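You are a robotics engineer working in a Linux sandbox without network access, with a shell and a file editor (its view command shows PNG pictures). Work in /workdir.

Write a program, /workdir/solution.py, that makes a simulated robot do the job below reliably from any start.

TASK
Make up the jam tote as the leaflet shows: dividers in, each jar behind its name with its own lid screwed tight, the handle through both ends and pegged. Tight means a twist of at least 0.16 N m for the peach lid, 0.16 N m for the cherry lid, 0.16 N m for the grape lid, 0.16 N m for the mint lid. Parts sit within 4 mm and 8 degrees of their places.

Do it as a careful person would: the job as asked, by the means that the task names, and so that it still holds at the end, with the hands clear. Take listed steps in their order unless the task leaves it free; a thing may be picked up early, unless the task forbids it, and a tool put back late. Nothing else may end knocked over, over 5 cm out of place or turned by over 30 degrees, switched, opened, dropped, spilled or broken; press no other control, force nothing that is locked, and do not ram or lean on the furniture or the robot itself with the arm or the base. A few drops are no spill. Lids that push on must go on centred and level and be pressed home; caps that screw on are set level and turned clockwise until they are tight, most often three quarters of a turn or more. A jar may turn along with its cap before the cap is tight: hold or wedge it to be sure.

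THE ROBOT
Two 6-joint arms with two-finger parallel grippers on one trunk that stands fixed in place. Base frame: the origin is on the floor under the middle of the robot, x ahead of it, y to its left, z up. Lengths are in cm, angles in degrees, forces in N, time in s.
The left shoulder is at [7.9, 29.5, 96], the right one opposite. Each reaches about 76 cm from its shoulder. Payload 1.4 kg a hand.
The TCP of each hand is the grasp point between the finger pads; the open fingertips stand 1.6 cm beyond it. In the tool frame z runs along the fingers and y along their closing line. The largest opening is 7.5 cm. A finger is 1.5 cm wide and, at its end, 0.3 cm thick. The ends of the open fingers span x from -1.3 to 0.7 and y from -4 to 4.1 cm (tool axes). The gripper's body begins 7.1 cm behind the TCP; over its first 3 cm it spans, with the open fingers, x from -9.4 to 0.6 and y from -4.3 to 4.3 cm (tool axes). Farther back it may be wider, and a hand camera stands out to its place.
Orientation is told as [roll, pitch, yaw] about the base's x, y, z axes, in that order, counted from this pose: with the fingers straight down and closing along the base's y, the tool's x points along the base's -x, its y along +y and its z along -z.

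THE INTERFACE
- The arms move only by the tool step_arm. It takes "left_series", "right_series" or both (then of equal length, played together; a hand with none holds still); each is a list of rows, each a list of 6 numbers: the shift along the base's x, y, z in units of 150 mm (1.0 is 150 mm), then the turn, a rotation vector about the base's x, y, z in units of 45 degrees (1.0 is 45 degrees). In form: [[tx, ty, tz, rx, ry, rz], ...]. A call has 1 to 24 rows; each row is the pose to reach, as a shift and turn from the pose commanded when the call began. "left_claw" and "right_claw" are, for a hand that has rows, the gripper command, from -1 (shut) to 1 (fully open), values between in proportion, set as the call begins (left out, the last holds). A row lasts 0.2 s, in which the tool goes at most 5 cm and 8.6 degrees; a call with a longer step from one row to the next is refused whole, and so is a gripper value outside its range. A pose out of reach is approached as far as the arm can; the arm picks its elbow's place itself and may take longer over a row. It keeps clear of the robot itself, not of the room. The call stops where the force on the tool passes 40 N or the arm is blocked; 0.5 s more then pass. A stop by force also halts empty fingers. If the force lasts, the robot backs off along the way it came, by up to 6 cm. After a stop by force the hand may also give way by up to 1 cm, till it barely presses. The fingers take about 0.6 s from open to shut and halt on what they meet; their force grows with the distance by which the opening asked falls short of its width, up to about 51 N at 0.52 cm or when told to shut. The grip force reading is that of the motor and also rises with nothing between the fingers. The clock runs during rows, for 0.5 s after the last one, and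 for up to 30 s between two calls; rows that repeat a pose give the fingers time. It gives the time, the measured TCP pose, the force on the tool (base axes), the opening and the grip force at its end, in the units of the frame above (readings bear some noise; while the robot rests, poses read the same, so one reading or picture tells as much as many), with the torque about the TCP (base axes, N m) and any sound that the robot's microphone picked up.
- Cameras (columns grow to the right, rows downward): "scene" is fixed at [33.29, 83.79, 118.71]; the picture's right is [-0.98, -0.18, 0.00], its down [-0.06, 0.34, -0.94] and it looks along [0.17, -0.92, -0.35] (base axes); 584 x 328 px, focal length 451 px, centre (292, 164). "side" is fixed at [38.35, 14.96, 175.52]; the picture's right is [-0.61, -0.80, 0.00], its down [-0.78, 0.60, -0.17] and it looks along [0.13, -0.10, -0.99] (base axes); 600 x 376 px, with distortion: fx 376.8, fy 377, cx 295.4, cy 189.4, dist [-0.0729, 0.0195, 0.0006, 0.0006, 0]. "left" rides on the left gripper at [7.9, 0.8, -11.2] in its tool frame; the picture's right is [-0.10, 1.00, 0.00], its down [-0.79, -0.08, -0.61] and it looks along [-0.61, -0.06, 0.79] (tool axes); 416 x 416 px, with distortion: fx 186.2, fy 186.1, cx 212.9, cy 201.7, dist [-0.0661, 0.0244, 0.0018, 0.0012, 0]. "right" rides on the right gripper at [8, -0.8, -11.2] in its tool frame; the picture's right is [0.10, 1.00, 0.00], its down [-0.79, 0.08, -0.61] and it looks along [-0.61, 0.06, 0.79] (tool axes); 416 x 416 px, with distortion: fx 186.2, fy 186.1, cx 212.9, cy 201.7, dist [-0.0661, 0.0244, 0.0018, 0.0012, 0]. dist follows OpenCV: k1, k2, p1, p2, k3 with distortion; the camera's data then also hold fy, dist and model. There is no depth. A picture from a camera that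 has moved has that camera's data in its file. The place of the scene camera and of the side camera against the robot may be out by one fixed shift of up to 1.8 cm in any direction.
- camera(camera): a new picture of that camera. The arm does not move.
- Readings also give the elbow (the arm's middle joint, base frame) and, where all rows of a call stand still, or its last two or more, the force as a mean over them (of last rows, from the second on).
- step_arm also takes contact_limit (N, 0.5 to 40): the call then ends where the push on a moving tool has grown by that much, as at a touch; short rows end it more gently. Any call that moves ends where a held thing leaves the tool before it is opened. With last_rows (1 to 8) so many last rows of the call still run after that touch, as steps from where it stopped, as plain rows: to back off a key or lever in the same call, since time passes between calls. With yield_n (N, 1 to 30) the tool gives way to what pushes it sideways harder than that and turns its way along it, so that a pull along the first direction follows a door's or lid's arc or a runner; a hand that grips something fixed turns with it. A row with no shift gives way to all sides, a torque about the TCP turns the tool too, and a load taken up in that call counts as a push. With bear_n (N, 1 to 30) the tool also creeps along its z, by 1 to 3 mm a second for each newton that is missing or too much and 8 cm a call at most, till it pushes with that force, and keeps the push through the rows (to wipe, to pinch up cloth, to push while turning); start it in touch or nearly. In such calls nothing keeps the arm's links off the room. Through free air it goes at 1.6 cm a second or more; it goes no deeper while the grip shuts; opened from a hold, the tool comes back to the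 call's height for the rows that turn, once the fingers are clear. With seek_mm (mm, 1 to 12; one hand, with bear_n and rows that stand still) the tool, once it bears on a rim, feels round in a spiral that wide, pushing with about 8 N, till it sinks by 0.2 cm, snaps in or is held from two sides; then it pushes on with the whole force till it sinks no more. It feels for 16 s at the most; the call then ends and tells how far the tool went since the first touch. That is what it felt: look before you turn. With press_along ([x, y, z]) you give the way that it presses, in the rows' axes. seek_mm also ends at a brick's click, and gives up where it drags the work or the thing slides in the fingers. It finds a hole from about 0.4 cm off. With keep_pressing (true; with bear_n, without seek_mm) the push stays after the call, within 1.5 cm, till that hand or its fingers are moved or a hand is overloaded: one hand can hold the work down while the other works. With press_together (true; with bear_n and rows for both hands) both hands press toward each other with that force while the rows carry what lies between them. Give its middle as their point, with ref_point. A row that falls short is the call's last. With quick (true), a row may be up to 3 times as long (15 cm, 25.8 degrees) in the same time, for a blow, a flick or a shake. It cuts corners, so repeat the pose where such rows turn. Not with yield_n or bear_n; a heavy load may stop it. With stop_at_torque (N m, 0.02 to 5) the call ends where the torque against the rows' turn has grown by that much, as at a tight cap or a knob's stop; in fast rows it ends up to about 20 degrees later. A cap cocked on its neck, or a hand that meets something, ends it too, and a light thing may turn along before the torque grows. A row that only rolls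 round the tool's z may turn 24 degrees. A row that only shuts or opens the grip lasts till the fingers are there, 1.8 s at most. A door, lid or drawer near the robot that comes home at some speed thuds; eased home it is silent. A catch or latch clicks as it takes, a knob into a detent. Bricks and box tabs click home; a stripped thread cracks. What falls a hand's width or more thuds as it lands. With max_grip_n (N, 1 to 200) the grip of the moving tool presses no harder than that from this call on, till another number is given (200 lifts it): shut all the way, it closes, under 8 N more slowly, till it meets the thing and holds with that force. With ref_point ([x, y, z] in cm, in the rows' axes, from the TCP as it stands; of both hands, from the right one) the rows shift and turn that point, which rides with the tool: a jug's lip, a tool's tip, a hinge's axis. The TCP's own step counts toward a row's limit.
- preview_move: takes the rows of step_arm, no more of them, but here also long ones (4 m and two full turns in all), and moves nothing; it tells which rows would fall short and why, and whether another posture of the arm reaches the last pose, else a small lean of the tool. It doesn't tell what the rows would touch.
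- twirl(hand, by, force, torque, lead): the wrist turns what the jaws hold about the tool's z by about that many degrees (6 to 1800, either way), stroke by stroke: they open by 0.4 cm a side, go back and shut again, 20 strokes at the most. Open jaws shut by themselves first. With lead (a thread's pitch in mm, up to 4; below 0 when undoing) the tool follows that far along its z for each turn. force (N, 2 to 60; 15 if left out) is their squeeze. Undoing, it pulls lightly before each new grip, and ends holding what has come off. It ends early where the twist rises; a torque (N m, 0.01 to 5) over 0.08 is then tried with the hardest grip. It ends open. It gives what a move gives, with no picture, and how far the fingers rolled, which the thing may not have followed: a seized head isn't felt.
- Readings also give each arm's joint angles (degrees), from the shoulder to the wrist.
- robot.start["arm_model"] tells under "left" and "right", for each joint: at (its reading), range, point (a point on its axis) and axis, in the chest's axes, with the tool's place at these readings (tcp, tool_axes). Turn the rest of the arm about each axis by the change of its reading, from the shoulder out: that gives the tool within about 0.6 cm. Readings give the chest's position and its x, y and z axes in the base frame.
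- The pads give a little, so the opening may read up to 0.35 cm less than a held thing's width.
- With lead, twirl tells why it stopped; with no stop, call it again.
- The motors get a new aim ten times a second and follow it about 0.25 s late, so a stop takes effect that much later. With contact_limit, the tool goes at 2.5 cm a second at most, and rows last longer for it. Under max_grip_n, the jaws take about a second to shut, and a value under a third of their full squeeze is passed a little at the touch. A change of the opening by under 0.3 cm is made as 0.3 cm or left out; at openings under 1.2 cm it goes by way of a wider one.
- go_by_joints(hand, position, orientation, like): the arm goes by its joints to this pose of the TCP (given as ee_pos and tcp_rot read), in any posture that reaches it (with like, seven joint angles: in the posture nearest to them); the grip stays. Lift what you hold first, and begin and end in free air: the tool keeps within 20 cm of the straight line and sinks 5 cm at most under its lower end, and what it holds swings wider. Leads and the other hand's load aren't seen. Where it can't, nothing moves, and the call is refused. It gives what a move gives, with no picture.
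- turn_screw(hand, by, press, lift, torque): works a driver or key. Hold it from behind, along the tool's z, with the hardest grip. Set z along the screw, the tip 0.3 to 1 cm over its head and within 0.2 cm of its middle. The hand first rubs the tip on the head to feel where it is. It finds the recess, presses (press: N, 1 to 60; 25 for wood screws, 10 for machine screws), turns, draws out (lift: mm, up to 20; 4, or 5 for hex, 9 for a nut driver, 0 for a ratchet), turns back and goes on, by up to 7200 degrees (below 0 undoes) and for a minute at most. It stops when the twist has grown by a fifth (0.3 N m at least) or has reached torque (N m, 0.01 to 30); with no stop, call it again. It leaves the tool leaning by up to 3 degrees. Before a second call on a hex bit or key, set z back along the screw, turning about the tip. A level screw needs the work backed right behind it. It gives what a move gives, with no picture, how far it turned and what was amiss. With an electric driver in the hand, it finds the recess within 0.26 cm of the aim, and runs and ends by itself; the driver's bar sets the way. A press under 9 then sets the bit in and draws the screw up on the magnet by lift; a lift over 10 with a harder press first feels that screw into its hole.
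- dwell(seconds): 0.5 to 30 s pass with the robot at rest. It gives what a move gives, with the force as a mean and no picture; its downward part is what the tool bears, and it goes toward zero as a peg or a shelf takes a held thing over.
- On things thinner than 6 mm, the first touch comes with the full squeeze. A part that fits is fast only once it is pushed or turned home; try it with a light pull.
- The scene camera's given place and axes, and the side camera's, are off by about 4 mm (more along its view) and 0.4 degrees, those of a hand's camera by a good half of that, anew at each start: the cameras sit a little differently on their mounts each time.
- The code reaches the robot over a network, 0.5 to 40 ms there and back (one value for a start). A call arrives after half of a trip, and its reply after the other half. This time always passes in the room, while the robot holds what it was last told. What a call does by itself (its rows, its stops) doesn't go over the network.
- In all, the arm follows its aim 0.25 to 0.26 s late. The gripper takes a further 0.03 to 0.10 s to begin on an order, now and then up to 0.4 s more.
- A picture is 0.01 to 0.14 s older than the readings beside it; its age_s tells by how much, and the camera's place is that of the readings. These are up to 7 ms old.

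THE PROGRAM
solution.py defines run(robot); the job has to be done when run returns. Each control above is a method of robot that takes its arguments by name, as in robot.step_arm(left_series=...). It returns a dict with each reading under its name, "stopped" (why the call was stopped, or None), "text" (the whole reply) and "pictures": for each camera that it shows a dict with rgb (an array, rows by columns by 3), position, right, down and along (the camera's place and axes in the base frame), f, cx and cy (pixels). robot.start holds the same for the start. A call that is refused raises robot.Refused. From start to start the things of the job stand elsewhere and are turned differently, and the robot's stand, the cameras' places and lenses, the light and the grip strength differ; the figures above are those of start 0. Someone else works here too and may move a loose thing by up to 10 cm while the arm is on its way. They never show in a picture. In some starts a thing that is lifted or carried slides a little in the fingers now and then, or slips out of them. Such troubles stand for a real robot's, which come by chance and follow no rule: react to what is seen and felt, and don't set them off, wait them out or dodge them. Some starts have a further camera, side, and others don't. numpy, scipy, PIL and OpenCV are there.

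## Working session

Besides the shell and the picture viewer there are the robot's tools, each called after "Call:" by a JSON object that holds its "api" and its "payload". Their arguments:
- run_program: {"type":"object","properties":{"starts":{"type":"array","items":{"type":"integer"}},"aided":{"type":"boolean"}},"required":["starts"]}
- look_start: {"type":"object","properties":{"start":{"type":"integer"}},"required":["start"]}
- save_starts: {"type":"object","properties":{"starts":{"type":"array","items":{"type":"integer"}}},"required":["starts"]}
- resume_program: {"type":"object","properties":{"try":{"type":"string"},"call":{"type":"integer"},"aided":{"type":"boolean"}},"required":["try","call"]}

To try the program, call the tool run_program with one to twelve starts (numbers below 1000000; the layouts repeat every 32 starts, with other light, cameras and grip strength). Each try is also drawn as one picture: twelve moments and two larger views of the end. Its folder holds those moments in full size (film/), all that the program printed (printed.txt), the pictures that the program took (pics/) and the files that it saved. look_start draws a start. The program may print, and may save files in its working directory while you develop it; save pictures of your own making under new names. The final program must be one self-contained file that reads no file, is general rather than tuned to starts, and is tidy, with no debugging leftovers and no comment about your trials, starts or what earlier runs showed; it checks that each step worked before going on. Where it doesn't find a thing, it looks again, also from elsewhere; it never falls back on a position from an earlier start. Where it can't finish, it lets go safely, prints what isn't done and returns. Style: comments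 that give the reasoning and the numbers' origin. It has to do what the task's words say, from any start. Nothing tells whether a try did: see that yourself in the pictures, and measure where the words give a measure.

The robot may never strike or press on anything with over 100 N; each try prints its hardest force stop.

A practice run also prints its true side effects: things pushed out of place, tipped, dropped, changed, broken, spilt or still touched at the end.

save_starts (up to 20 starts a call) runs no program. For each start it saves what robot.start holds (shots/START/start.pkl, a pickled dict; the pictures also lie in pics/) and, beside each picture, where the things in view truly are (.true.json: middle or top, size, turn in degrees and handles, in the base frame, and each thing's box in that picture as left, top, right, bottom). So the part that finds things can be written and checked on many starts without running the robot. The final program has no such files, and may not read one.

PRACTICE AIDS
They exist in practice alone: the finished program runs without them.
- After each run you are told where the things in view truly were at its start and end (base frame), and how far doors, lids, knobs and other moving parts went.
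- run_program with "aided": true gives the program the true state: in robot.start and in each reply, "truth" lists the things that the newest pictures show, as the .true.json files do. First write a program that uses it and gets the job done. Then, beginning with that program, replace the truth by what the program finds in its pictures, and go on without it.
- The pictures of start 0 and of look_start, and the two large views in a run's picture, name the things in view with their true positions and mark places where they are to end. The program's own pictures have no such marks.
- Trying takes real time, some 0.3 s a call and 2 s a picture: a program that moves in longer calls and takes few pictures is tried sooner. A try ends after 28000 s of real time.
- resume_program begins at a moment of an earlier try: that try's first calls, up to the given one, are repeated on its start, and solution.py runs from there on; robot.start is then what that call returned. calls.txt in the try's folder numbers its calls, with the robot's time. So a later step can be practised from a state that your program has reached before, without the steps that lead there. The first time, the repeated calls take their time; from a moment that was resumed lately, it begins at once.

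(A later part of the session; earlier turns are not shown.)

```bash
cd /workdir && wc -l src/*.py && cat src/70_world.py
```

```text
   107 src/10_math.py
   140 src/20_shapes.py
   122 src/30_things.py
   284 src/40_vision.py
   105 src/50_kinematics.py
   285 src/60_arm.py
   302 src/70_world.py
   167 src/75_paths.py
   145 src/80_looking.py
   410 src/85_handling.py
   198 src/87_lids.py
   198 src/88_handle.py
   177 src/90_job.py
  2640 total


# ---------------------------------------------------------------- what lies where

BOARD_HEIGHT = 74.8  # of its top above the floor; the match with the pictures settles the rest
GRID = 0.3  # cm per cell of the maps in which things are searched for


class Thing:
    """A loose part. It rides on its parent: the tote, a jar, the bar, a hand, or nothing."""

    def __init__(self, name, shape, colour, yaws, weight, solid=None):
        self.name, self.shape, self.colour, self.yaws, self.solid = name, shape, colour, yaws, solid or shape
        self.weight = weight  # N, as the arms' sag shows it
        self.parent = self.local = self.rest = None  # rest: how it lay before it was taken
        self.support = 0.0, 0
        self.last = None  # where it was when it got lost
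        self.astray = False  # it did not show where it should
        self.missed = False  # a search for it was in vain
        self.handled = False  # only then may it be in the tote, or have fallen over
        self.shunned = []  # (arm, tool axes) of grips that have failed on it
        self.turned = 0.0  # of a lid: the degrees that the hand has made with it
        self.tight = False

    @property
    def T(self):
        return self.parent.T @ self.local if self.parent else self.local

    @property
    def known(self):
        return self.local is not None and (not isinstance(self.parent, Thing) or self.parent.known)

    def put(self, T, parent=None, cm=(0.3, 0.3, 0.02), degrees=(0.2, 0.2, 3)):
        """Sets its pose, and how unsure that is along and about its own axes, the third taken upright."""
        self.parent, self.local = parent, inv(parent.T) @ T if parent else T
        spread = both(align(EZ, T[2, :3])) * np.r_[cm, np.multiply(degrees, DEG)]
        spread[5] *= 1 if len(self.yaws) > 1 else 0.01  # a round thing's turn does not show
        self.cov = self.play = spread @ spread.T + 1e-12 * np.eye(6)
        self.astray = self.missed = False

    def lose(self):
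        self.last, self.parent, self.local = self.T, None, None

    def disturb(self, share=1.0):
        self.cov = self.cov + share ** 2 * self.play

    def rides_on(self, what):
        return self.parent is what or isinstance(self.parent, Thing) and self.parent.rides_on(what)

    def seen_from(self, host):
        """Its pose in the frame of something that it rides on, or is."""
        return np.eye(4) if self is host else self.parent.seen_from(host) @ self.local

    def doubt(self, wide):
        return Free(self.T[:3, 3], both(self.T) @ np.linalg.cholesky(self.cov + wide ** 2 * self.play))


def resting(thing, R):
    """The pose of a thing with axes R that rests on the board, its middle over the origin."""
    x, y, _ = R @ thing.solid.middle
    return pose((-x, -y, -(np.vstack(thing.solid.corners) @ R[2]).min()), R)


def on_board(T):
    return (np.abs(T[:2, 3]) < BOARD.high[0, :2]).all()


def colour_map(views, colours, z, xs, ys, scene=()):
    """A map of how much the plane at height z looks like any of some colours, averaged over the views.
    Cells that no view shows, being out of frame or behind the scene, read as undecided, and so do
    those whose colour is that of the known thing beyond them."""
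    points = np.stack(np.broadcast_arrays(xs[None], ys[:, None], z), -1).reshape(-1, 3)
    total, weight = np.full(len(points), 0.03), np.full(len(points), 0.15)
    for picture, camera, hands in views:
        local = apply(inv(camera), points)
        pixels = picture.project(local)
        seen = picture.inside(pixels)
        tint = chroma(picture.colours(pixels.reshape(len(ys), -1, 2))).reshape(-1, 2)[seen]
        far, material = cast(list(scene) + hands, camera, unit(local[seen]))[:2]
        like = np.max([likeness(tint, CHROMA[MATERIAL[colour]]) for colour in colours], 0)
        counts = (far > np.linalg.norm(local[seen], axis=1) - 0.2) * (1 - like * (material != UNKNOWN) * likeness(tint, CHROMA[material]))
        total[seen] += counts * like * counts
        weight[seen] += counts
    return (total / weight).reshape(len(ys), -1).astype(np.float32)


def best_places(image, xs, ys, shape, attitude, yaws, count):
    """The (merit, pose) at which a shape's outline, seen from above, is best filled in a colour map."""
    step, found = xs[1] - xs[0], []
    n = int((shape.radius * 2 + 1.5) / step)
    for yaw in yaws:
        T = flat(0, 0, yaw) @ attitude
        corners = apply(T, np.vstack(shape.corners))[:, :2]
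        outline = cv2.convexHull(np.rint(8 * (corners / step + n)).astype(np.int32))
        inner = cv2.fillConvexPoly(np.zeros((2 * n + 1,) * 2, np.float32), outline, 1, shift=3)
        ring = cv2.dilate(inner, np.ones((9, 9))) - cv2.dilate(inner, np.ones((3, 3)))
        merit = cv2.filter2D(image, -1, inner / inner.sum() - 0.9 * ring / ring.sum(), borderType=cv2.BORDER_REPLICATE)
        peaks = np.argwhere(merit == cv2.dilate(merit, np.ones((7, 7))))
        for i, j in peaks[np.argsort(-merit[tuple(peaks.T)])[:count]]:
            found.append((float(merit[i, j]), shifted(T, (xs[j], ys[i], 0))))
    best = []
    for merit, T in sorted(found, key=lambda f: -f[0]):
        if all(norm(apply(T, shape.middle) - apply(U, shape.middle)) > 1.5 for _, U in best):
            best.append((merit, T))
    return best[:count]


def find_board(pictures):
    """The board's pose in the base frame, to a centimetre or two, from its blue."""
    views = [(p, p.told, []) for p in pictures]
    xs, ys = np.arange(25, 100, 0.8), np.arange(-60, 60, 0.8)
    image = colour_map(views, ["board"], BOARD_HEIGHT, xs, ys)
    return best_places(image, xs, ys, BOARD, pose((0, 0, BOARD_HEIGHT)), np.arange(-30, 31, 2), 1)[0][1]


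def hand_shapes(gap):
    return [(FINGERS[k], pose((0, k * gap / 2, 0))) for k in (-1, 1)] + [(PALM, np.eye(4))]


class World:
    def __init__(self, robot):
        self.robot = robot
        self.arms = self.left, self.right = Arm(robot, "left"), Arm(robot, "right")
        self.left.other, self.right.other = self.right, self.left
        self.tote = Thing("tote", TOTE, "wood", np.arange(-60, 61, 6), 2.0)
        self.bar = Thing("handle", BAR, "walnut", np.arange(-90, 90, 3), 0.35)
        self.dividers = [Thing("divider", DIVIDER, "walnut", np.arange(-90, 90, 15), 0.07) for _ in SLOT_Y]
        self.pegs = [Thing("peg", PEG, "peg", [0], 0.02) for _ in range(2)]
        self.jars = {f: Thing(f + " jar", JARS[f], f + " jam", [0], 1.05, GLASS) for f in FLAVOURS}
        self.lids = {f: Thing(f + " lid", LIDS[f], f, [0], 0.13) for f in FLAVOURS}
        self.things = [self.tote, self.bar, *self.jars.values(), *self.lids.values(), *self.dividers, *self.pegs]
        self.views = []  # recent pictures, with their cameras' true poses and the hands in them
        self.reviewed = False

    @property
    def known(self):
        return [t for t in self.things if t.known]

    def with_riders(self, thing):
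        return [t for t in self.things if t is thing or t.rides_on(thing)]

    def shapes(self, skip=()):
        return [(BOARD, np.eye(4))] + [(t.shape, t.T) for t in self.known if t not in skip]

    def hands(self):
        return [(shape, arm.T @ T) for arm in self.arms for shape, T in hand_shapes(arm.gap)]

    def compare(self, arms, pictures, known, focus, wide, scatter=0):
        """Matches pictures with the model, the loose things in `focus` being `wide` times less sure.
        With `scatter`, the match starts from a random guess of the hands' poses."""
        doubts = {arm: arm.doubt() for arm in self.arms}
        for arm in arms:
            doubts[arm].z = scatter * RNG.normal(size=6)
        doubts.update({t: t.doubt(wide * (t in focus and not isinstance(t.parent, Thing))) for t in known})
        chain = lambda owner: (chain(getattr(owner, "parent", None)) + [doubts[owner]]) if owner else []
        capped = [lid.parent for lid in self.lids.values()]  # a lid shows far better than its jar
        things = [Placed(t.shape, t.T, chain(t), t, t not in capped) for t in known]
        hands = [Placed(shape, a.T @ T, chain(a), measure=False) for a in self.arms for shape, T in hand_shapes(a.gap)]
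        match = Match([(Placed(picture, arm.T @ arm.mount, chain(arm)), [Placed(BOARD, np.eye(4)), *things, *hands])
                       for arm, picture in zip(arms, pictures)])
        for arm in arms:
            match.search([doubts[arm]], 2.5 if wide > 3 else 1.0)
        for thing in focus:
            match.search([doubts[thing]])
        return match.refine(), doubts, sorted(things, key=lambda placed: len(placed.chain))

    def best_match(self, arms, pictures, known, focus):
        """Compares ever more widely till all fits. None if the pictures do not fit at all."""
        if not known:  # at first the readings may be so far off that a single match goes astray
            trials = [self.compare(arms, pictures, [], [], 0, scatter) for scatter in np.linspace(0, 1.8, 24)]
            best = max(trials, key=lambda trial: trial[0].support()[0])
            return best if best[0].support()[0] > 0.52 and best[0].support()[1] > 80 else None
        best, best_merit, focus = None, -np.inf, [t for t in focus if t in known]
        for wide in (0, 2, 5):
            trial = self.compare(arms, pictures, known, focus, wide)
            fits = [trial[0].support(view=k) for k in range(len(arms))]
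            shares = [share for share, count in fits + [trial[0].support(t) for t in focus] if count >= 12]
            if all(share > 0.4 and count > 40 for share, count in fits):
                if sum(shares) > best_merit + 0.1:  # a wider search has to fit clearly better
                    best, best_merit = trial, sum(shares)
                if min(shares) > 0.47:
                    break
        return best

    def look(self, *arms, focus=()):
        """Takes a picture with each arm's camera and brings hands and things into line with it.
        Things in `focus` are searched for nearby. False if nothing fits."""
        pictures, tote = [arm.picture() for arm in arms], self.tote
        for thing in self.known:
            thing.disturb(0.15)
        best = self.best_match(arms, pictures, self.known, focus)
        share, count = best[0].support(tote) if best else (0, np.inf)
        if tote.local is not None and share < 0.3 and count > 60:  # a tote that has moved would spoil the fit
            moved = self.with_riders(tote)
            best = self.best_match(arms, pictures, [t for t in self.known if t not in moved], focus)
            for thing in moved if best else ():
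                thing.support, tote.astray = (0.0, 0), True
        if best is None:
            return False
        self.match, doubts, things = best
        for arm in self.arms:
            arm.learn(doubts[arm])
        for placed in things:
            thing, T = placed.name, placed.T
            thing.local = inv(thing.parent.T) @ T if thing.parent else T
            thing.cov = both(T).T @ doubts[thing].cov @ both(T)
            thing.support = self.match.support(thing)
            if thing.support[1] >= 25:
                thing.astray = thing.support[0] < 0.2
        self.views = self.views[-5:] + [(picture, arm.T @ arm.mount, self.hands()) for arm, picture in zip(arms, pictures)]
        return True

    def align_camera(self, arm, pictures):
        """Corrects a camera's place on its hand from where the open fingers show."""
        free = Free(arm.mount[:3, 3], np.diag([0.2] * 3 + [0.2 * DEG] * 3))
        hand = [Placed(shape, T, measure=shape is not PALM) for shape, T in hand_shapes(arm.gap)]
        match = Match([(Placed(picture, arm.mount, [free]), hand) for picture in pictures])
        match.search()
        if match.refine().support()[0] > 0.3:
            arm.mount = free.motion() @ arm.mount

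    # -- finding things

    def attitudes(self, thing):
        """The ways in which a thing may rest on the board."""
        ways = [np.eye(3)]
        if thing in self.pegs or thing.handled and thing not in self.lids.values():
            ways.append(turn(EY if thing is self.bar else EX, 90))
        return [resting(thing, R) for R in ways]

    def seats(self, thing):
        """The places that are made for a thing, on the board and in the tote, as (host, position)."""
        tote, flavour = self.tote, thing.name.split()[0]
        if thing in self.pegs:
            seats = [(None, (-10.5, y, 0.2)) for y in (-3.8, -8.2)] + [(self.bar, (0, y, PEG_Z)) for y in pm(PEG_Y)]
        elif thing in self.dividers:
            seats = [(None, (STAND_X, y, 0)) for y in STAND_Y] + [(tote, (0, y, FLOOR_Z)) for y in SLOT_Y]
        elif thing is self.bar:
            seats = [(None, (11.5, -4, 1.8)), (tote, (0, 0, HOLE_Z - 0.1))]
        elif thing in self.jars.values():
            seats = [(tote, (0, CELL_Y[flavour], FLOOR_Z))]
        else:
            seats = [] if thing is tote else [(self.jars[flavour], (0, 0, z)) for z in (LID_REST, LID_SEAT)]
        return [(host, p) for host, p in seats if host is None or thing.handled and host.known]

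    def fit(self, thing, T, views, cm, degrees, leaning=False):
        """Matches a thing near a pose, level or perhaps leaning on something. Gives a merit, which is
        about the share of its edges that were found, and the pose."""
        upright = T[2, 2] > 0.7
        lean = min(0.3, 1 / thing.shape.radius) if leaning else (5 if thing in self.pegs and upright else 0.3) * DEG
        yaw = 0.01 if upright and len(thing.yaws) == 1 else degrees
        free = Free(apply(T, thing.shape.middle), np.diag([cm, cm, 0.5 if leaning else 0.03, lean, lean, yaw * DEG]))
        group = self.with_riders(thing)
        placed = [Placed(t.shape, T @ t.seen_from(thing), [free], t, t is thing or t.shape in LIDS.values()) for t in group]
        rest = self.shapes(group)
        match = Match([(Placed(picture, camera), placed + [Placed(*s, measure=False) for s in rest + hands])
                       for picture, camera, hands in views])
        for _ in range(1 + leaning):
            match.search()
        share, count = match.refine().support()
        T = free.motion() @ T
        sunk = apply(T, thing.solid.points)[:, 2].min() < (-0.2 if on_board(T) else BOARD.low[0, 2] - 0.2)
        return share * count / (count + 8) - 0.08 * leaning - sunk, T

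    def guesses(self, thing, views):
        """Where a thing may be: at its seats, and where its colour shows. Each is (host, arguments of fit)."""
        xs, ys, others = np.arange(-24, 22, GRID), np.arange(-36, 36, GRID), self.with_riders(thing)
        level, leaning = [(host, host.T @ pose(p) if host else pose(p), 0.3, 3, False) for host, p in self.seats(thing)], []
        for attitude in self.attitudes(thing):
            z = min(apply(attitude, thing.shape.middle + EZ * (thing in self.pegs))[2], 2.6)
            yaws = thing.yaws if attitude[2, 2] > 0.7 or len(thing.yaws) > 1 else np.arange(0, 360, 20)
            for rise in (0, 0.9) if thing.handled and thing not in self.pegs else (0,):
                image = colour_map(views, {t.colour for t in others}, z + rise, xs, ys, self.shapes(others))
                places = [T for merit, T in best_places(image, xs, ys, thing.shape, attitude, yaws, 2 if rise else 4) if merit > 0.12]
                if thing in self.pegs and attitude[2, 2] < 0.7:  # the map shows its head, but hardly its thin shaft
                    places = [about(apply(T, (0, 0, 2.5)), turn(EZ, yaw)) @ T for T in places for yaw in (0, 180, 90, 270)]
                (leaning if rise else level).extend(
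                    (None, shifted(T, (rise + (0 if on_board(T) else BOARD.low[0, 2])) * EZ), 0.6, np.ptp(yaws) / len(yaws), rise > 0)
                    for T in places)
        return level + leaning

    def find(self, thing, views):
        """Searches the views for a thing and takes the best place if its edges are there."""
        best, best_merit = None, 0.43  # true places score 0.55 to 0.85, false ones up to 0.35
        inside, others = np.array([c.mean(0) for c in thing.solid.corners]), self.with_riders(thing)
        for host, T, cm, degrees, leaning in self.guesses(thing, views):
            merit, T = self.fit(thing, T, views, cm, degrees, leaning)
            merit -= 0.1 * (host is self.bar)  # the handle's edges may pass for a peg's
            points = apply(T, inside)
            taken = any((t.solid.distance(apply(inv(t.T), points), np.ones(len(points))) < 0.1).any()
                        for t in self.known if t not in others and t is not host)
            if merit > best_merit and not taken:
                best, best_merit = (T, host, (0.3, 0.3, 0.2), (2, 2, 3)) if leaning else (T, host), merit
            if best_merit > 0.65 and not thing.handled:
                break
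        if best is not None:
            thing.put(*best)
            for y in STAND_Y if thing in self.dividers else ():  # a stand keeps a divider straight
                seat = pose((thing.T[0, 3], y, 0))
                if abs(seat[0, 3] - STAND_X) < 2 and np.abs(thing.T - seat).max() < 0.3:
                    thing.put(seat, None, (0.3, 0.05, 0.02), (0.2, 0.2, 0.5))
        return best is not None
```

```bash
cd /workdir && cat src/85_handling.py src/90_job.py
```

```text
# ---------------------------------------------------------------- gripping and setting in

GRIP_POINT = np.array([0.05, 0, 0.9])  # on the pads, near enough to the tips for low things
ROUND, TILTS = np.arange(-180, 180, 5.0), np.arange(15, 65, 5)
SHOULDER = np.arange(6) == 1
# For a small correction joints back off and come again. The three pitch joints do so together, as
# for a pull along the arm, which makes the errors of their aims cancel.
BACK_OFF = np.array([0.6, -1.1, 2.2, -1.1, 1.3, 1.5])
JOINT_SETS = np.array(list(itertools.product((False, True), repeat=4)))[:, [0, 1, 1, 1, 2, 3]]


def grips_at(point, yaws, tilts):
    """Tool poses in a thing's frame that pinch it at a point: one row per tilt, one column per yaw."""
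    R = aimed(np.asarray(yaws, float)[None], np.asarray(tilts, float)[:, None])
    return poses(np.asarray(point) - R @ GRIP_POINT, R)


def rate(world, arm, T, gap, skip, rise=3.0, strict=True):
    """The merit of tool poses: room for the fingers, open by a gap and 1 cm less, and for the hand,
    there and `rise` higher, and for the joints. Poses that will not do get -inf."""
    stack = T.reshape(-1, 4, 4)
    q, leeway = arm.solve(stack)
    above, leeway_above = arm.solve(pose((0, 0, rise)) @ stack)
    leeway = np.minimum(leeway, leeway_above)
    merit = (0.5 * np.log(np.clip(leeway, 1, 25) / 25) + 0.4 - 0.001 * np.abs(q[:, 4:]).sum(1)
             - 0.01 * np.maximum(np.abs(q[:, 4]) - 60, 0) + np.log(np.clip(q[:, 2], 20, 65) / 65)
             - 0.04 * np.maximum(45 - q[:, 2], 0))  # a stretched arm is soft and sticks
    merit[leeway < (5 if strict else 1)] = -np.inf
    fingers = hand_balls(gap)[:-len(BODY_BALLS)]
    if gap > 3.6:  # then a post may stand between them
        fingers = np.vstack([fingers, hand_balls(gap - 1)[:-len(BODY_BALLS):2]])
    for balls, least, enough, weight in ((BODY_BALLS, 0.3, 2.2, 0.8), (fingers, 0.03, 0.8, 0.7)):
        k = np.flatnonzero(merit > -np.inf)
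        if len(k):
            room = np.minimum(*(clearance(world, arm, p[k], balls, skip, [], enough) for p in (q, above)))
            gain = weight * np.log(np.maximum(room + 0.15, 0.01) / (enough + 0.15)) + 1
            merit[k] += np.where(room > (least if strict else -0.15), gain, -np.inf)
    return merit.reshape(T.shape[:-2])


def reachable(grips, T, opening):
    """Tool poses for grips on a thing at T, raised by up to 5 mm where the fingertips would meet the board."""
    tools, tips = T @ grips, hand_balls(opening)
    lowest = tools[..., 2, 3] + (tools[..., 2, :3] @ tips[tips[:, 2] > 0.5, :3].T).min(-1)
    tools[..., 2, 3] += np.clip(0.2 - lowest, 0, 0.5)
    return tools


def best_in_view(world, arm, thing, T, tools, merit, gap):
    """The merit and index of the best of some tool poses, given that the hand's camera should see a thing at T."""
    points, scene = outline(thing.shape, T), [(BOARD, np.eye(4))] + [(t.solid, t.T) for t in world.known if t is not thing]
    order = np.argsort(-merit)[:(merit > merit.max() - 2).sum()]
    return max(((merit[i] + 2 * np.log(in_view(arm, tools[i], points, scene, gap) + 0.15), i)
                for i in order[::len(order) // 24 + 1]), default=(-np.inf, 0))


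def choose_grip(world, thing, T, grips, opening, there, strict=True):
    """The merit, arm and grip that do best both for a thing at T and where it is to go. `there` holds
    each arm's merit for the latter, one for each row of grips."""
    best = -np.inf, None, None
    for arm, later in there.items():
        rows = np.flatnonzero(later > -np.inf)
        if not len(rows):
            continue
        tools = reachable(grips[rows], T, opening)
        here = rate(world, arm, tools, opening, [thing], strict=strict)
        merit, tools = (here + later[rows, None] + np.minimum(here, later[rows, None])).ravel(), tools.reshape(-1, 4, 4)
        for _, R in filter(lambda failed: failed[0] is arm, thing.shunned):
            merit -= 1.5 * np.exp(4 * ((tools[:, :3, :3] * R).sum((1, 2)) - 3))  # fades within 30 degrees
        value, i = best_in_view(world, arm, thing, T, tools, merit, opening)
        if value > best[0]:
            best = value, arm, inv(T) @ tools[i]
    return best


def settle(world, arm, goal, point, cm, degrees, tries=4, skip=()):
    """Brings a point of the tool to where the goal pose has it, within tolerances along and about
    the world's axes. Joints stick, so those that help back off and come again."""
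    weights, shift = 1 / np.r_[cm, np.multiply(degrees, DEG)], pose(point)
    balls, short = own_balls(arm), np.zeros((2, 6))  # by how much each joint falls short, from either side
    for attempt in range(tries + 1):
        T = arm.T
        miss = weights * twist(T @ shift, goal @ shift)
        if norm(miss) < 1 + 0.15 * attempt or attempt == tries:
            return norm(miss) < 1.8
        J = arm.jacobian(arm.q)
        J = weights[:, None] * np.vstack([J[:3] + np.cross(J[3:].T, T[:3, :3] @ point).T, J[3:]])
        # The pitch joints stay put only if they last moved together.
        sets = JOINT_SETS[1:] if abs(arm.way[1:4] @ np.sign(BACK_OFF[1:4])) == 3 else JOINT_SETS[JOINT_SETS[:, 1]]
        parts = J * sets[:, None]
        steps = (np.linalg.pinv(parts) @ miss) * sets
        left = ((miss - steps @ J.T) ** 2).sum(1) + 0.6 * (parts @ arm.noise(arm.q) * parts).sum((1, 2))
        joints, step = sets[left.argmin()], steps[left.argmin()]
        aim = arm.q + step
        # Each comes from the side that has room, by choice from the side that it came from before.
        ways = np.unique((2.0 * JOINT_SETS - 1) * joints, axis=0)
        backs = np.vstack([k * (ways * BACK_OFF - 0.3 * SHOULDER * joints) for k in (1, 0.5)])
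        room = clearance(world, arm, np.vstack([aim, aim + backs]), balls, skip, reach=1.0)
        merit = (5 * np.minimum(room[1:] - min(room[0], 0.4), 0) + 0.3 * (np.arange(len(backs)) < len(ways))
                 - 0.02 * (np.sign(backs) * (arm.way + 2 * np.sign(step) * (np.abs(step) > 1))).sum(1))
        back = backs[merit.argmax()] * (merit.max() > -0.3)
        arm.follow([aim + back], joints=joints, hold=2)
        side = (arm.q > aim).astype(int), np.arange(6)
        arm.follow(aim + short[side] + np.outer((0.45, 0.12, 0), arm.q - aim), joints=joints, hold=2)
        short[side] = np.clip(short[side] + 0.35 * (aim - arm.q) * joints, -0.5, 0.5)


def approach(world, arm, T, gap=None):
    """Goes to the open place before a tool pose, with the other arm out of the way."""
    if gap is not None and not np.isclose(arm.gap, gap, atol=0.3):
        withdraw(world, arm)
        arm.grip(gap)
    balls = own_balls(arm)
    before = standoff(world, arm, T, balls, others=[])
    ends = arm.solve(np.array([before, T]))[0]
    if (clearances(world, arm, ends, balls) < clearances(world, arm, ends, balls, others=[])).any():
        park(world, arm.other)
    try:
        travel(world, arm, before)
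    except NoWay:
        park(world, arm.other)
        travel(world, arm, before)


def seen(thing, least=0.4):
    return thing.support[0] > least and thing.support[1] >= 12


def absent(thing):
    """Whether the last pictures had the thing's place in view and did not show it there."""
    return thing.support[0] < 0.3 and thing.support[1] >= 20


def confirm(world, arm, thing):
    """Looks whether a loose thing is still where it was. If it does not show, it is searched for, and
    the answer is False, since the hands may have gone elsewhere. A thing that has moved is a trouble."""
    before = thing.T
    thing.disturb(1.0)
    least = 0.6 if thing.shape is PEG else 0.4  # a peg's head alone gives 0.5, whichever way it points
    thing.astray = not (world.look(arm, focus=[thing]) and seen(thing, least))
    showed = not thing.astray
    require(world, thing)
    moved = twist(before, thing.T)
    if norm(moved[:3]) > 1.0 or norm(moved[3:]) > 10 * DEG:
        raise Trouble(f"the {thing.name} was moved")
    return showed


def descend(arm, T):
    """Goes straight to a pose close to things, in steps of at most 3 cm, on which the soft arm presses
    with no more than some newtons. If the hand is held up, it steps back."""
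    start = arm.T
    way = twist(start, T)
    for share in np.linspace(0, 1, int(norm(way[:3]) / 3) + 2)[1:]:
        before, aim = arm.T, twisted(start, share * way)
        for _ in range(2):  # a stretched arm may miss by as much in free air, but hardly twice
            arm.follow(arm.line(aim, 0.8), hold=2)
            if norm(twist(arm.T, aim)[:3]) < 0.9:
                break
        else:
            arm.follow(arm.line(before, 0.8), free=False)
            raise Trouble(f"the {arm.side} hand met something")


def dip(arm, point, drop):
    """Lowers a point of the tool by the shoulder alone, since joints that start again stray sideways."""
    arm.follow([arm.q + SHOULDER * dip_shift(arm, point, drop)[1]], joints=SHOULDER, free=False, hold=2)


def dip_shift(arm, point, drop):
    """How a point of the tool moves when the shoulder alone lowers it by `drop`, and by what angle."""
    J = arm.jacobian(arm.q)[:, 1]
    way = J[:3] + np.cross(J[3:], arm.T[:3, :3] @ point)
    return way * drop / -way[2], drop / -way[2]


def pick(world, arm, thing, grip, opening, width):
    """Takes a thing with a grip given in its frame, and lifts it clear."""
    approach(world, arm, thing.T @ grip, opening)
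    if not confirm(world, arm, thing):
        approach(world, arm, thing.T @ grip, opening)
        world.look(arm, focus=[thing])
    thing.shunned.append((arm, (thing.T @ grip)[:3, :3]))
    descend(arm, shifted(thing.T @ grip, (0, 0, 0.15)))
    before = thing.T
    world.look(arm, focus=[thing])
    if norm(twist(before, thing.T)[:3]) > 0.4:  # either it was touched, or a neighbour misleads the camera
        raise Trouble(f"the {thing.name} seems to have moved")
    cm = 0.15 if thing.shape is PEG or thing.shape is BAR else 0.22
    if absent(thing) or not settle(world, arm, thing.T @ grip, GRIP_POINT, (cm, cm, 0.15), [2.5] * 3, 6):
        raise Trouble(f"the fingers do not get round the {thing.name}")
    if apply(thing.T, thing.solid.points)[:, 2].max() < 0.8:  # for a flat thing the tips rest on the board
        dip(arm, GRIP_POINT, 0.6)
    arm.grasp()
    if abs(arm.gap - (width - 0.08)) > min(0.42, 0.5 * width):
        arm.grip(opening)
        raise Trouble(f"the fingers missed the {thing.name}")
    thing.shunned.pop()
    take_over(arm, thing, inv(grip))
    withdraw(world, arm)


def take(world, thing, grips, width, goal_merit):
    """Gets a thing into a hand, unless it is in one already, and gives that arm. goal_merit(arm) rates
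    each row of grips for where the thing is to go. If no grip suits both places, it is moved first."""
    if thing.parent in world.arms:
        return thing.parent
    require(world, thing)
    opening = min(width + 1.8, WIDEST) if thing.shape is not BAR else BAR_OPENING
    there = {arm: goal_merit(arm) for arm in world.arms}
    anywhere = {arm: np.zeros(len(grips)) for arm in world.arms}
    for later, strict in ((there, True), (anywhere, True), (there, False), (anywhere, False)):
        _, arm, grip = choose_grip(world, thing, thing.T, grips, opening, later, strict)
        if arm is not None:
            break
    else:
        raise OutOfReach(f"the {thing.name} is out of reach")
    pick(world, arm, thing, grip, opening, width)
    if later is anywhere:
        put_down(world, arm, wish=lambda T: choose_grip(world, thing, T, grips, opening, there)[0])
        raise Trouble(f"the {thing.name} had to be moved first")
    return arm


def take_over(arm, thing, planned):
    """The pads centre the thing between them; along them it stays where it was."""
    local = inv(arm.T) @ thing.T
    point = apply(inv(planned), GRIP_POINT)
    local[1, 3] -= apply(local, point)[1]
    arm.held, arm.pinch, thing.rest, thing.handled = thing, arm.gap, thing.T, True
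    arm.lags.fade("payload", 0)
    arm.lags["payload"][:] = thing.weight
    thing.put(arm.T @ local, arm, [0.15] * 3, [2.5] * 3)


def let_go(arm, gap, parent):
    thing, T = arm.held, arm.held.T
    arm.grip(gap)
    arm.held = None
    thing.put(T, parent, [0.15] * 3, [2] * 3)


def free_spots(world, thing, R, x=(-13, 10), y=pm(23), z=0.0, count=1500):
    """Random poses, turned about the vertical from axes R, in which a thing rests at a height, clear of
    all else and away from the leaflet and the cloth."""
    spots = poses(np.c_[RNG.uniform(*x, count), RNG.uniform(*y, count), np.full(count, z)],
                  turns(2, RNG.uniform(0, 360, count))) @ resting(thing, R)
    points = thing.solid.points[::len(thing.solid.points) // 50 + 1]
    points = (points @ spots[:, :3, :3].transpose(0, 2, 1) + spots[:, None, :3, 3]).reshape(-1, 3) * (1, 1, 0) + (z + 0.7) * EZ
    free = (points[:, 0] < 15.5) & (np.abs(points[:, 1]) < 26)
    for shape, T, room in [(BOARD, np.eye(4), 0.65)] + [(t.solid, t.T, 1.5) for t in world.known if t is not thing]:
        free &= shape.distance(apply(inv(T), points), np.full(len(points), 2)) > room
    return spots[free.reshape(count, -1).all(1)]


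def put_down(world, arm, spots=None, wish=lambda T: 0):
    """Sets the held thing on the best of some spots, which wish(T) helps to rate. Without spots it goes
    on the board the way up it was."""
    thing, gap = arm.held, min(arm.gap + 1.2, WIDEST)
    if spots is None:
        R = thing.rest[:3, :3]
        spots = free_spots(world, thing, align(R[:, 2], EZ) @ R if R[2, 2] > 0.7 else R)
    merit = rate(world, arm, pose(0.2 * EZ) @ spots @ inv(thing.local), gap, [], strict=False)
    order = np.argsort(-merit)[:(merit > merit.max(initial=-np.inf) - 2.5).sum()]
    if not len(order):
        raise Trouble(f"no free spot for the {thing.name}")
    spot = spots[max(order[::len(order) // 40 + 1], key=lambda i: merit[i] + max(wish(spots[i]), -50))]
    approach(world, arm, spot @ inv(thing.local))
    thing.disturb()
    world.look(arm, focus=[thing])
    descend(arm, shifted(spot, 0.4 * EZ) @ inv(thing.local))
    world.look(arm, focus=[thing])
    press_home(arm, spot)
    let_go(arm, gap, None)
    thing.put(thing.T, None, [0.3] * 3, [3] * 3)
    withdraw(world, arm)
    thing.put(spot)
    thing.astray = not (world.look(arm, focus=[thing]) and seen(thing))


def set_up(world, thing, grips, width, spots):
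    """Moves a fallen thing to one of some spots, from which it can be taken as its job needs."""
    some = spots[::len(spots) // 100 + 1, None]
    arm = take(world, thing, grips, width,
               lambda arm: rate(world, arm, some @ grips[:, 0], width + 1.2, [thing]).max(0, initial=-np.inf))
    put_down(world, arm, spots)


def watch(world, arm, places, points):
    """Puts the other arm's camera where it sees the points while this arm's tool is at the first
    of some poses, and where it is clear of all of them. If there is no such place, that arm is parked."""
    scene = world.shapes([arm.held]) + ([(arm.held.shape, places[0] @ arm.held.local)] if arm.held else [])
    try:
        view = viewpoint(world, arm.other, points, arm.solve(np.array(places))[0], given=scene)
        if norm(twist(arm.other.T, view)) > 0.1:
            travel(world, arm.other, view)
    except NoWay:
        park(world, arm.other)


def check_hold(world, arm, host, both=True):
    """Looks at the held thing and at where it goes, with both cameras or the arm's own."""
    thing, tote, before = arm.held, world.tote, world.tote.T
    thing.disturb(0.7)
    if not world.look(*[arm, arm.other][:1 + both], focus=[*dict.fromkeys([tote, host]), thing]):
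        raise Trouble("the pictures do not fit")
    if tote.astray or tote.support[0] < 0.4 and tote.support[1] > 40 or norm(twist(before, tote.T)[:3]) > 1.5:
        raise Trouble("the tote was moved")
    if both and thing.support[0] < 0.3:
        raise Trouble(f"the {thing.name} does not show in the hand")


def feel(arm, T, radius):
    """Lifts the held thing off a rim and skims it over the seat, in a spiral about tool pose T, so
    that it drops in where it fits. Its rounds lie closer together than a seat's play of 2 mm."""
    rounds = int(np.ceil(radius / 0.17))
    u = np.r_[0, 0, np.sqrt(np.linspace(0, 1, 8 * rounds + 1))]
    shifts = radius * np.r_[u, 0.5, 0][:, None] * turns(2, 360 * rounds * np.r_[u, 1, 1])[..., 0]
    shifts[:3, 2] = 0.6, 0.6, 0.3
    push = np.outer(np.r_[0, 0, np.linspace(0, 1.2, len(shifts) - 2)], (0, 0, -1, 0, 0, 0))
    arm.follow(arm.solve(poses(T[:3, 3] + shifts, T[:3, :3]))[0], push=push, free=False)


def set_in(world, arm, goal, host, depth, cm, degrees, hover=0.4):
    """Lowers the held thing into a seat `depth` deep, at pose `goal` in the frame of `host`."""
    thing = arm.held
    tool = lambda up: shifted(host.T @ goal, (0, 0, up)) @ inv(thing.local)
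    entered = lambda: apply(inv(host.T @ goal), thing.T[:3, 3])[2] < depth - 0.33
    for attempt in range(4):
        descend(arm, tool(depth + hover + 0.2))
        for _ in range(2):
            check_hold(world, arm, host)
            point, before = thing.local[:3, 3], arm.q
            aim = shifted(tool(depth), -dip_shift(arm, point, hover)[0] * (1, 1, 0) + hover * EZ)
            settle(world, arm, aim, point, cm, degrees, 3 + attempt)
            if np.abs(arm.q - before).max() < 3:
                break
        drop = min(twist(tool(depth), arm.T)[2] + 0.65, 1.6)
        dip(arm, point, drop)
        dev('dipped', twist(host.T @ goal, thing.T) * _TW, depth)
        for radius in (0.3, 0.5) if attempt else (0.2, 0.3):
            if not entered():
                feel(arm, tool(depth - 0.35), radius)
                dev('felt', twist(host.T @ goal, thing.T) * _TW, depth)
        host.disturb(0.4)
        if entered():
            return
    raise Trouble(f"the {thing.name} does not go in")


def press_home(arm, T, force=3.0):
    """Lowers the held thing the rest of the way to pose T. True if it gets there."""
    thing = arm.held
    for extra in (0, 0.2, 0.5):
        aim = shifted(T, -extra * EZ) @ inv(thing.local)
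        arm.follow(arm.line(aim, 0.6), push=np.r_[0, 0, -force * (extra > 0), 0, 0, 0], free=False, hold=2)
        if twist(T, thing.T)[2] < 0.12:
            break
    return twist(T, thing.T)[2] < 0.3


def sits(world, arm, host, goal):
    """Looks whether the held thing is in its seat, so that it will not fall when it is let go."""
    check_hold(world, arm, host)
    miss = twist(host.T @ goal, arm.held.T)[:3]
    dev('sits', miss)
    return np.hypot(*miss[:2]) < 0.3 and miss[2] < 0.3


def best_turn(world, arm, goal, yaws, gap, rise):
    """The turn about its own z in which the held thing is best set down at a goal."""
    options = poses(np.zeros(3), turns(2, np.asarray(yaws, float)))
    tools = goal @ options @ inv(arm.held.local)
    merit = rate(world, arm, tools, gap, [], rise, False)
    if merit.max() == -np.inf:
        name = arm.held.name
        put_down(world, arm)
        raise Trouble(f"the {name} has to be taken another way")
    return options[best_in_view(world, arm, arm.held, goal, tools, merit, gap)[1] if arm.held.shape is PEG else merit.argmax()]


def place(world, thing, grips, width, host, goal, yaws, depth, cm, degrees, home=None, release=0.8):
    """Takes a thing, sets it into its seat in a host at any of some turns, lets go and looks at it.
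    `home` is a point in the tote's frame to steer to once it has entered, and `release` is how far the
    fingers open. Gives the arm."""
    release, rise = width + release, min(depth + 0.6, 3)
    arm = take(world, thing, grips, width,
               lambda arm: rate(world, arm, host.T @ goal @ grips, release, [thing], rise).max(1))
    goal = goal @ best_turn(world, arm, host.T @ goal, yaws, release, rise)
    over = shifted(host.T @ goal, (0, 0, depth + 0.6))
    tool = over @ inv(thing.local)
    approach(world, arm, tool)
    check_hold(world, arm, host, both=False)
    watch(world, arm, [tool, arm.T, shifted(tool, -depth * EZ)],
          np.vstack([outline(thing.shape, over), outline(host.shape, host.T, over[:3, 3], 4.5)]))
    for attempt in range(2):
        set_in(world, arm, goal, host, depth, cm, degrees)
        end = host.T @ goal
        if home is not None:
            end[:2, 3] = apply(world.tote.T, home)[:2]
        if press_home(arm, end) and (home is None or sits(world, arm, host, goal)):
            break
    else:
        raise Trouble(f"the {thing.name} does not go home")
    let_go(arm, release, host)
    for moved in {host, world.tote}:
        moved.disturb(0.7)
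    return arm


# ---------------------------------------------------------------- the job

ORDER = ("peach", "mint", "grape", "cherry")  # the end cells first, while their neighbours leave room
ATTEMPTS = 6


def next_loose(world, things, near):
    """Of several like things, the one that is in a hand, or else the loose one nearest to a point."""
    return min((t for t in things if not isinstance(t.parent, Thing)),
               key=lambda t: np.inf if t.local is None else (t.parent is None) * (norm(t.T[:3, 3] - near) + 100 * t.astray))


def measure(world, thing, goal, arm):
    """Looks how far a thing is from its goal in its parent's frame."""
    world.look(arm, arm.other, focus=[world.tote, thing])
    if not seen(thing):
        inspect(world, arm, outline(thing.shape, thing.T), [thing])
    return twist(goal, thing.local)[:3]


def verify(world, thing, goal, arm):
    """Makes sure that a thing sits at its goal. If not, it counts as loose again."""
    miss = measure(world, thing, goal, arm)
    dev('verify', thing.name, miss, angle(thing.local[:3, 2], EZ), thing.support)
    if not seen(thing, 0.4 if thing.shape is PEG else 0.3):
        thing.lose()
        raise Trouble(f"the {thing.name} does not show in its place")
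    if np.hypot(*miss[:2]) > 0.5 or miss[2] > 0.3 or angle(thing.local[:3, 2], EZ) > 7:
        thing.put(thing.T, None, [0.2] * 3, [2] * 3)
        raise Trouble(f"the {thing.name} does not sit in its place")


def insert_divider(world, y):
    tote, goal, yaws = world.tote, pose((0, y, FLOOR_Z)), (0, 180)
    divider = next_loose(world, world.dividers, apply(tote.T, goal[:3, 3]))
    arm = place(world, divider, grips_at((0, 0, 2.5), yaws, TILTS), DIVIDER_T, tote, goal, yaws,
                WALL_Z - FLOOR_Z, (0.08, 0.08, 0.25), (3, 1.5, 1))
    withdraw(world, arm)
    verify(world, divider, goal, arm)
    divider.put(tote.T @ goal, tote, (0.05, 0.06, 0.02), (1, 0.3, 0.7))


def insert_jar(world, flavour):
    """Takes a jar by its neck, which is 3.9 cm across, and sets it into its cell."""
    tote, jar, goal = world.tote, world.jars[flavour], cell(flavour)
    arm = place(world, jar, grips_at((0, 0, 5.13), ROUND, TILTS), 3.9, tote, goal, ROUND,
                WALL_Z - FLOOR_Z, (0.13, 0.13, 0.25), (2.5, 2.5, 10))
    withdraw(world, arm)
    verify(world, jar, goal, arm)
    jar.put(tote.T @ pose(np.r_[jar.local[:2, 3], FLOOR_Z]), tote, (0.15, 0.15, 0.02), [0.3] * 3)


def fallen(thing):
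    """Whether a loose thing lies on its side, or did when it was taken; the handle, on the bare board."""
    if thing.local is None or isinstance(thing.parent, Thing):
        return False
    T = thing.rest if thing.parent else thing.T
    return T[2, 3] < BAR_HALF[2] + 0.4 if thing.shape is BAR else abs(T[2, 2]) < 0.7


def stand_up(world, thing):
    """Pinches a fallen jar by its body, or a flat divider by its ends, and stands it on the board."""
    tilts, spots = np.arange(-135, 136, 5.0), free_spots(world, thing, np.eye(3), x=(-14, 2))
    if thing.shape is not DIVIDER:
        return set_up(world, thing, grips_at((0, 0, 3.3), ROUND, tilts), 2 * JAR_R, spots)
    # Either long edge may be its top.
    grips, flip = grips_at((0, 0, 2.3), (90, -90), tilts), about(DIVIDER.middle, turn(EX, 180))
    set_up(world, thing, np.hstack([grips, flip @ grips]), 2 * DIVIDER_HALF, np.vstack([spots, spots @ flip]))
    if thing.T[2, 2] < 0:
        thing.put(thing.T @ flip)


def to_do(world):
    """The steps that are still open, in the leaflet's order: (what, function, its arguments)."""
    tote, bar = world.tote, world.bar
    empty = lambda things, host, side: not any(t.parent is host and t.local[1, 3] * side > 0 for t in things)
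    name = lambda side: "left" if side > 0 else "right"
    steps = [(f"stand the {t.name} up", stand_up, [t]) for t in [*world.dividers, *world.jars.values()] if fallen(t)]
    steps += [(f"put the {name(y)} divider in", insert_divider, [y]) for y in SLOT_Y if empty(world.dividers, tote, y)]
    steps += [(f"put the {f} jar behind its name", insert_jar, [f]) for f in ORDER if world.jars[f].parent is not tote]
    for f in ORDER:
        steps += [(f"set the {f} lid on", set_lid, [f])] * (world.lids[f].parent is not world.jars[f])
        steps += [(f"screw the {f} lid tight", screw_lid, [f])] * (not world.lids[f].tight)
    steps += [("lift the handle off the board", perch_bar, [])] * int(fallen(bar))
    steps += [("put the handle through both ends", thread_bar, [])] * (bar.parent is not tote)
    steps += [(f"peg the handle's {name(k)} end", insert_peg, [k]) for k in (1, -1) if empty(world.pegs, bar, k)]
    return steps + [("look the tote over", review, [])] * (not world.reviewed)


def recover(world, trouble):
    """After a trouble: finds out what the hands still hold, frees them otherwise, and looks at the tote."""
    for arm in world.arms:
        if arm.held:
            arm.grip(0, rows=5)
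            if arm.gap < 0.6 * arm.pinch:
                arm.held.lose()
                arm.held = None
        if not arm.held:
            if arm.shut:
                arm.grip(min(arm.gap + 1.0, WIDEST))
            withdraw(world, arm)
    if isinstance(trouble, NoWay):
        park_both(world)
    arm, tote = min(world.arms, key=lambda a: (a.held is not None, norm(a.T[:3, 3]))), world.tote
    tote.disturb(1.5)
    tote.astray = not (inspect(world, arm, outline(TOTE, tote.T), [tote], 22) and seen(tote))
    if world.bar.parent is tote and not tote.astray:
        verify(world, world.bar, bar_pose(0), arm)


def review(world):
    """At the end each hand looks at its half of the tote, since a later step may have undone an earlier one."""
    tote, bar = world.tote, world.bar
    for arm in world.arms:
        half = [t for t in [*world.lids.values(), *world.pegs] if t.seen_from(tote)[1, 3] * arm.sign > 0]
        for thing in [tote, bar, *half]:
            thing.disturb()
        if not inspect(world, arm, np.vstack([outline(t.shape, t.T) for t in half]), [tote, bar, *half]):
            raise Trouble("the pictures do not fit")
        dev('review', *[(t.name, t.support, t.seen_from(tote)[:3, 3]) for t in [bar, *half]])
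        for thing in filter(absent, [bar, *half]):
            thing.lose()
            raise Trouble(f"the {thing.name} does not show in its place")
    world.reviewed = True


def work(world):
    """Does the open steps one by one, each up to ATTEMPTS times."""
    tries, troubles = collections.Counter(), []
    while steps := to_do(world):
        what, step, arguments = steps[0]
        if tries[what] >= ATTEMPTS:
            return
        try:
            if troubles:
                recover(world, troubles.pop())
            require(world, world.tote)
            search_for(world, [t for t in world.things if t.parent is None and (t.local is None or t.astray) and not t.missed])
            if to_do(world)[:1] != steps[:1]:
                continue
            step(world, *arguments)
            tries[what] += 1
            save_state(what.replace(' ', '-').replace("'", ''))
        except Trouble as trouble:
            print(f"Trouble ({what}): {trouble}")
            tries[what] += 1
            troubles.append(trouble)


def finish(world):
    """Puts down what is still in a hand, and takes both hands away from the work."""
    for arm in 2 * world.arms:  # a second round for what went wrong in the first
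        try:
            if holds_bar_in_post(world, arm):
                let_go(arm, BAR_OPENING, None)
            elif arm.held:
                put_down(world, arm)
            elif arm.shut:
                arm.grip(min(arm.gap + 1.2, WIDEST))
            park(world, arm)
        except Trouble as trouble:
            print(f"Trouble (clearing the {arm.side} hand): {trouble}")


def run(robot):
    world = World(robot)
    try:
        survey(world)
    except Trouble as trouble:
        print(f"Trouble (looking round): {trouble}")
    else:
        work(world)
        finish(world)
    left = [what for what, _, _ in to_do(world)]
    print("Not done: " + "; ".join(left) if left else "The tote is made up.")
```

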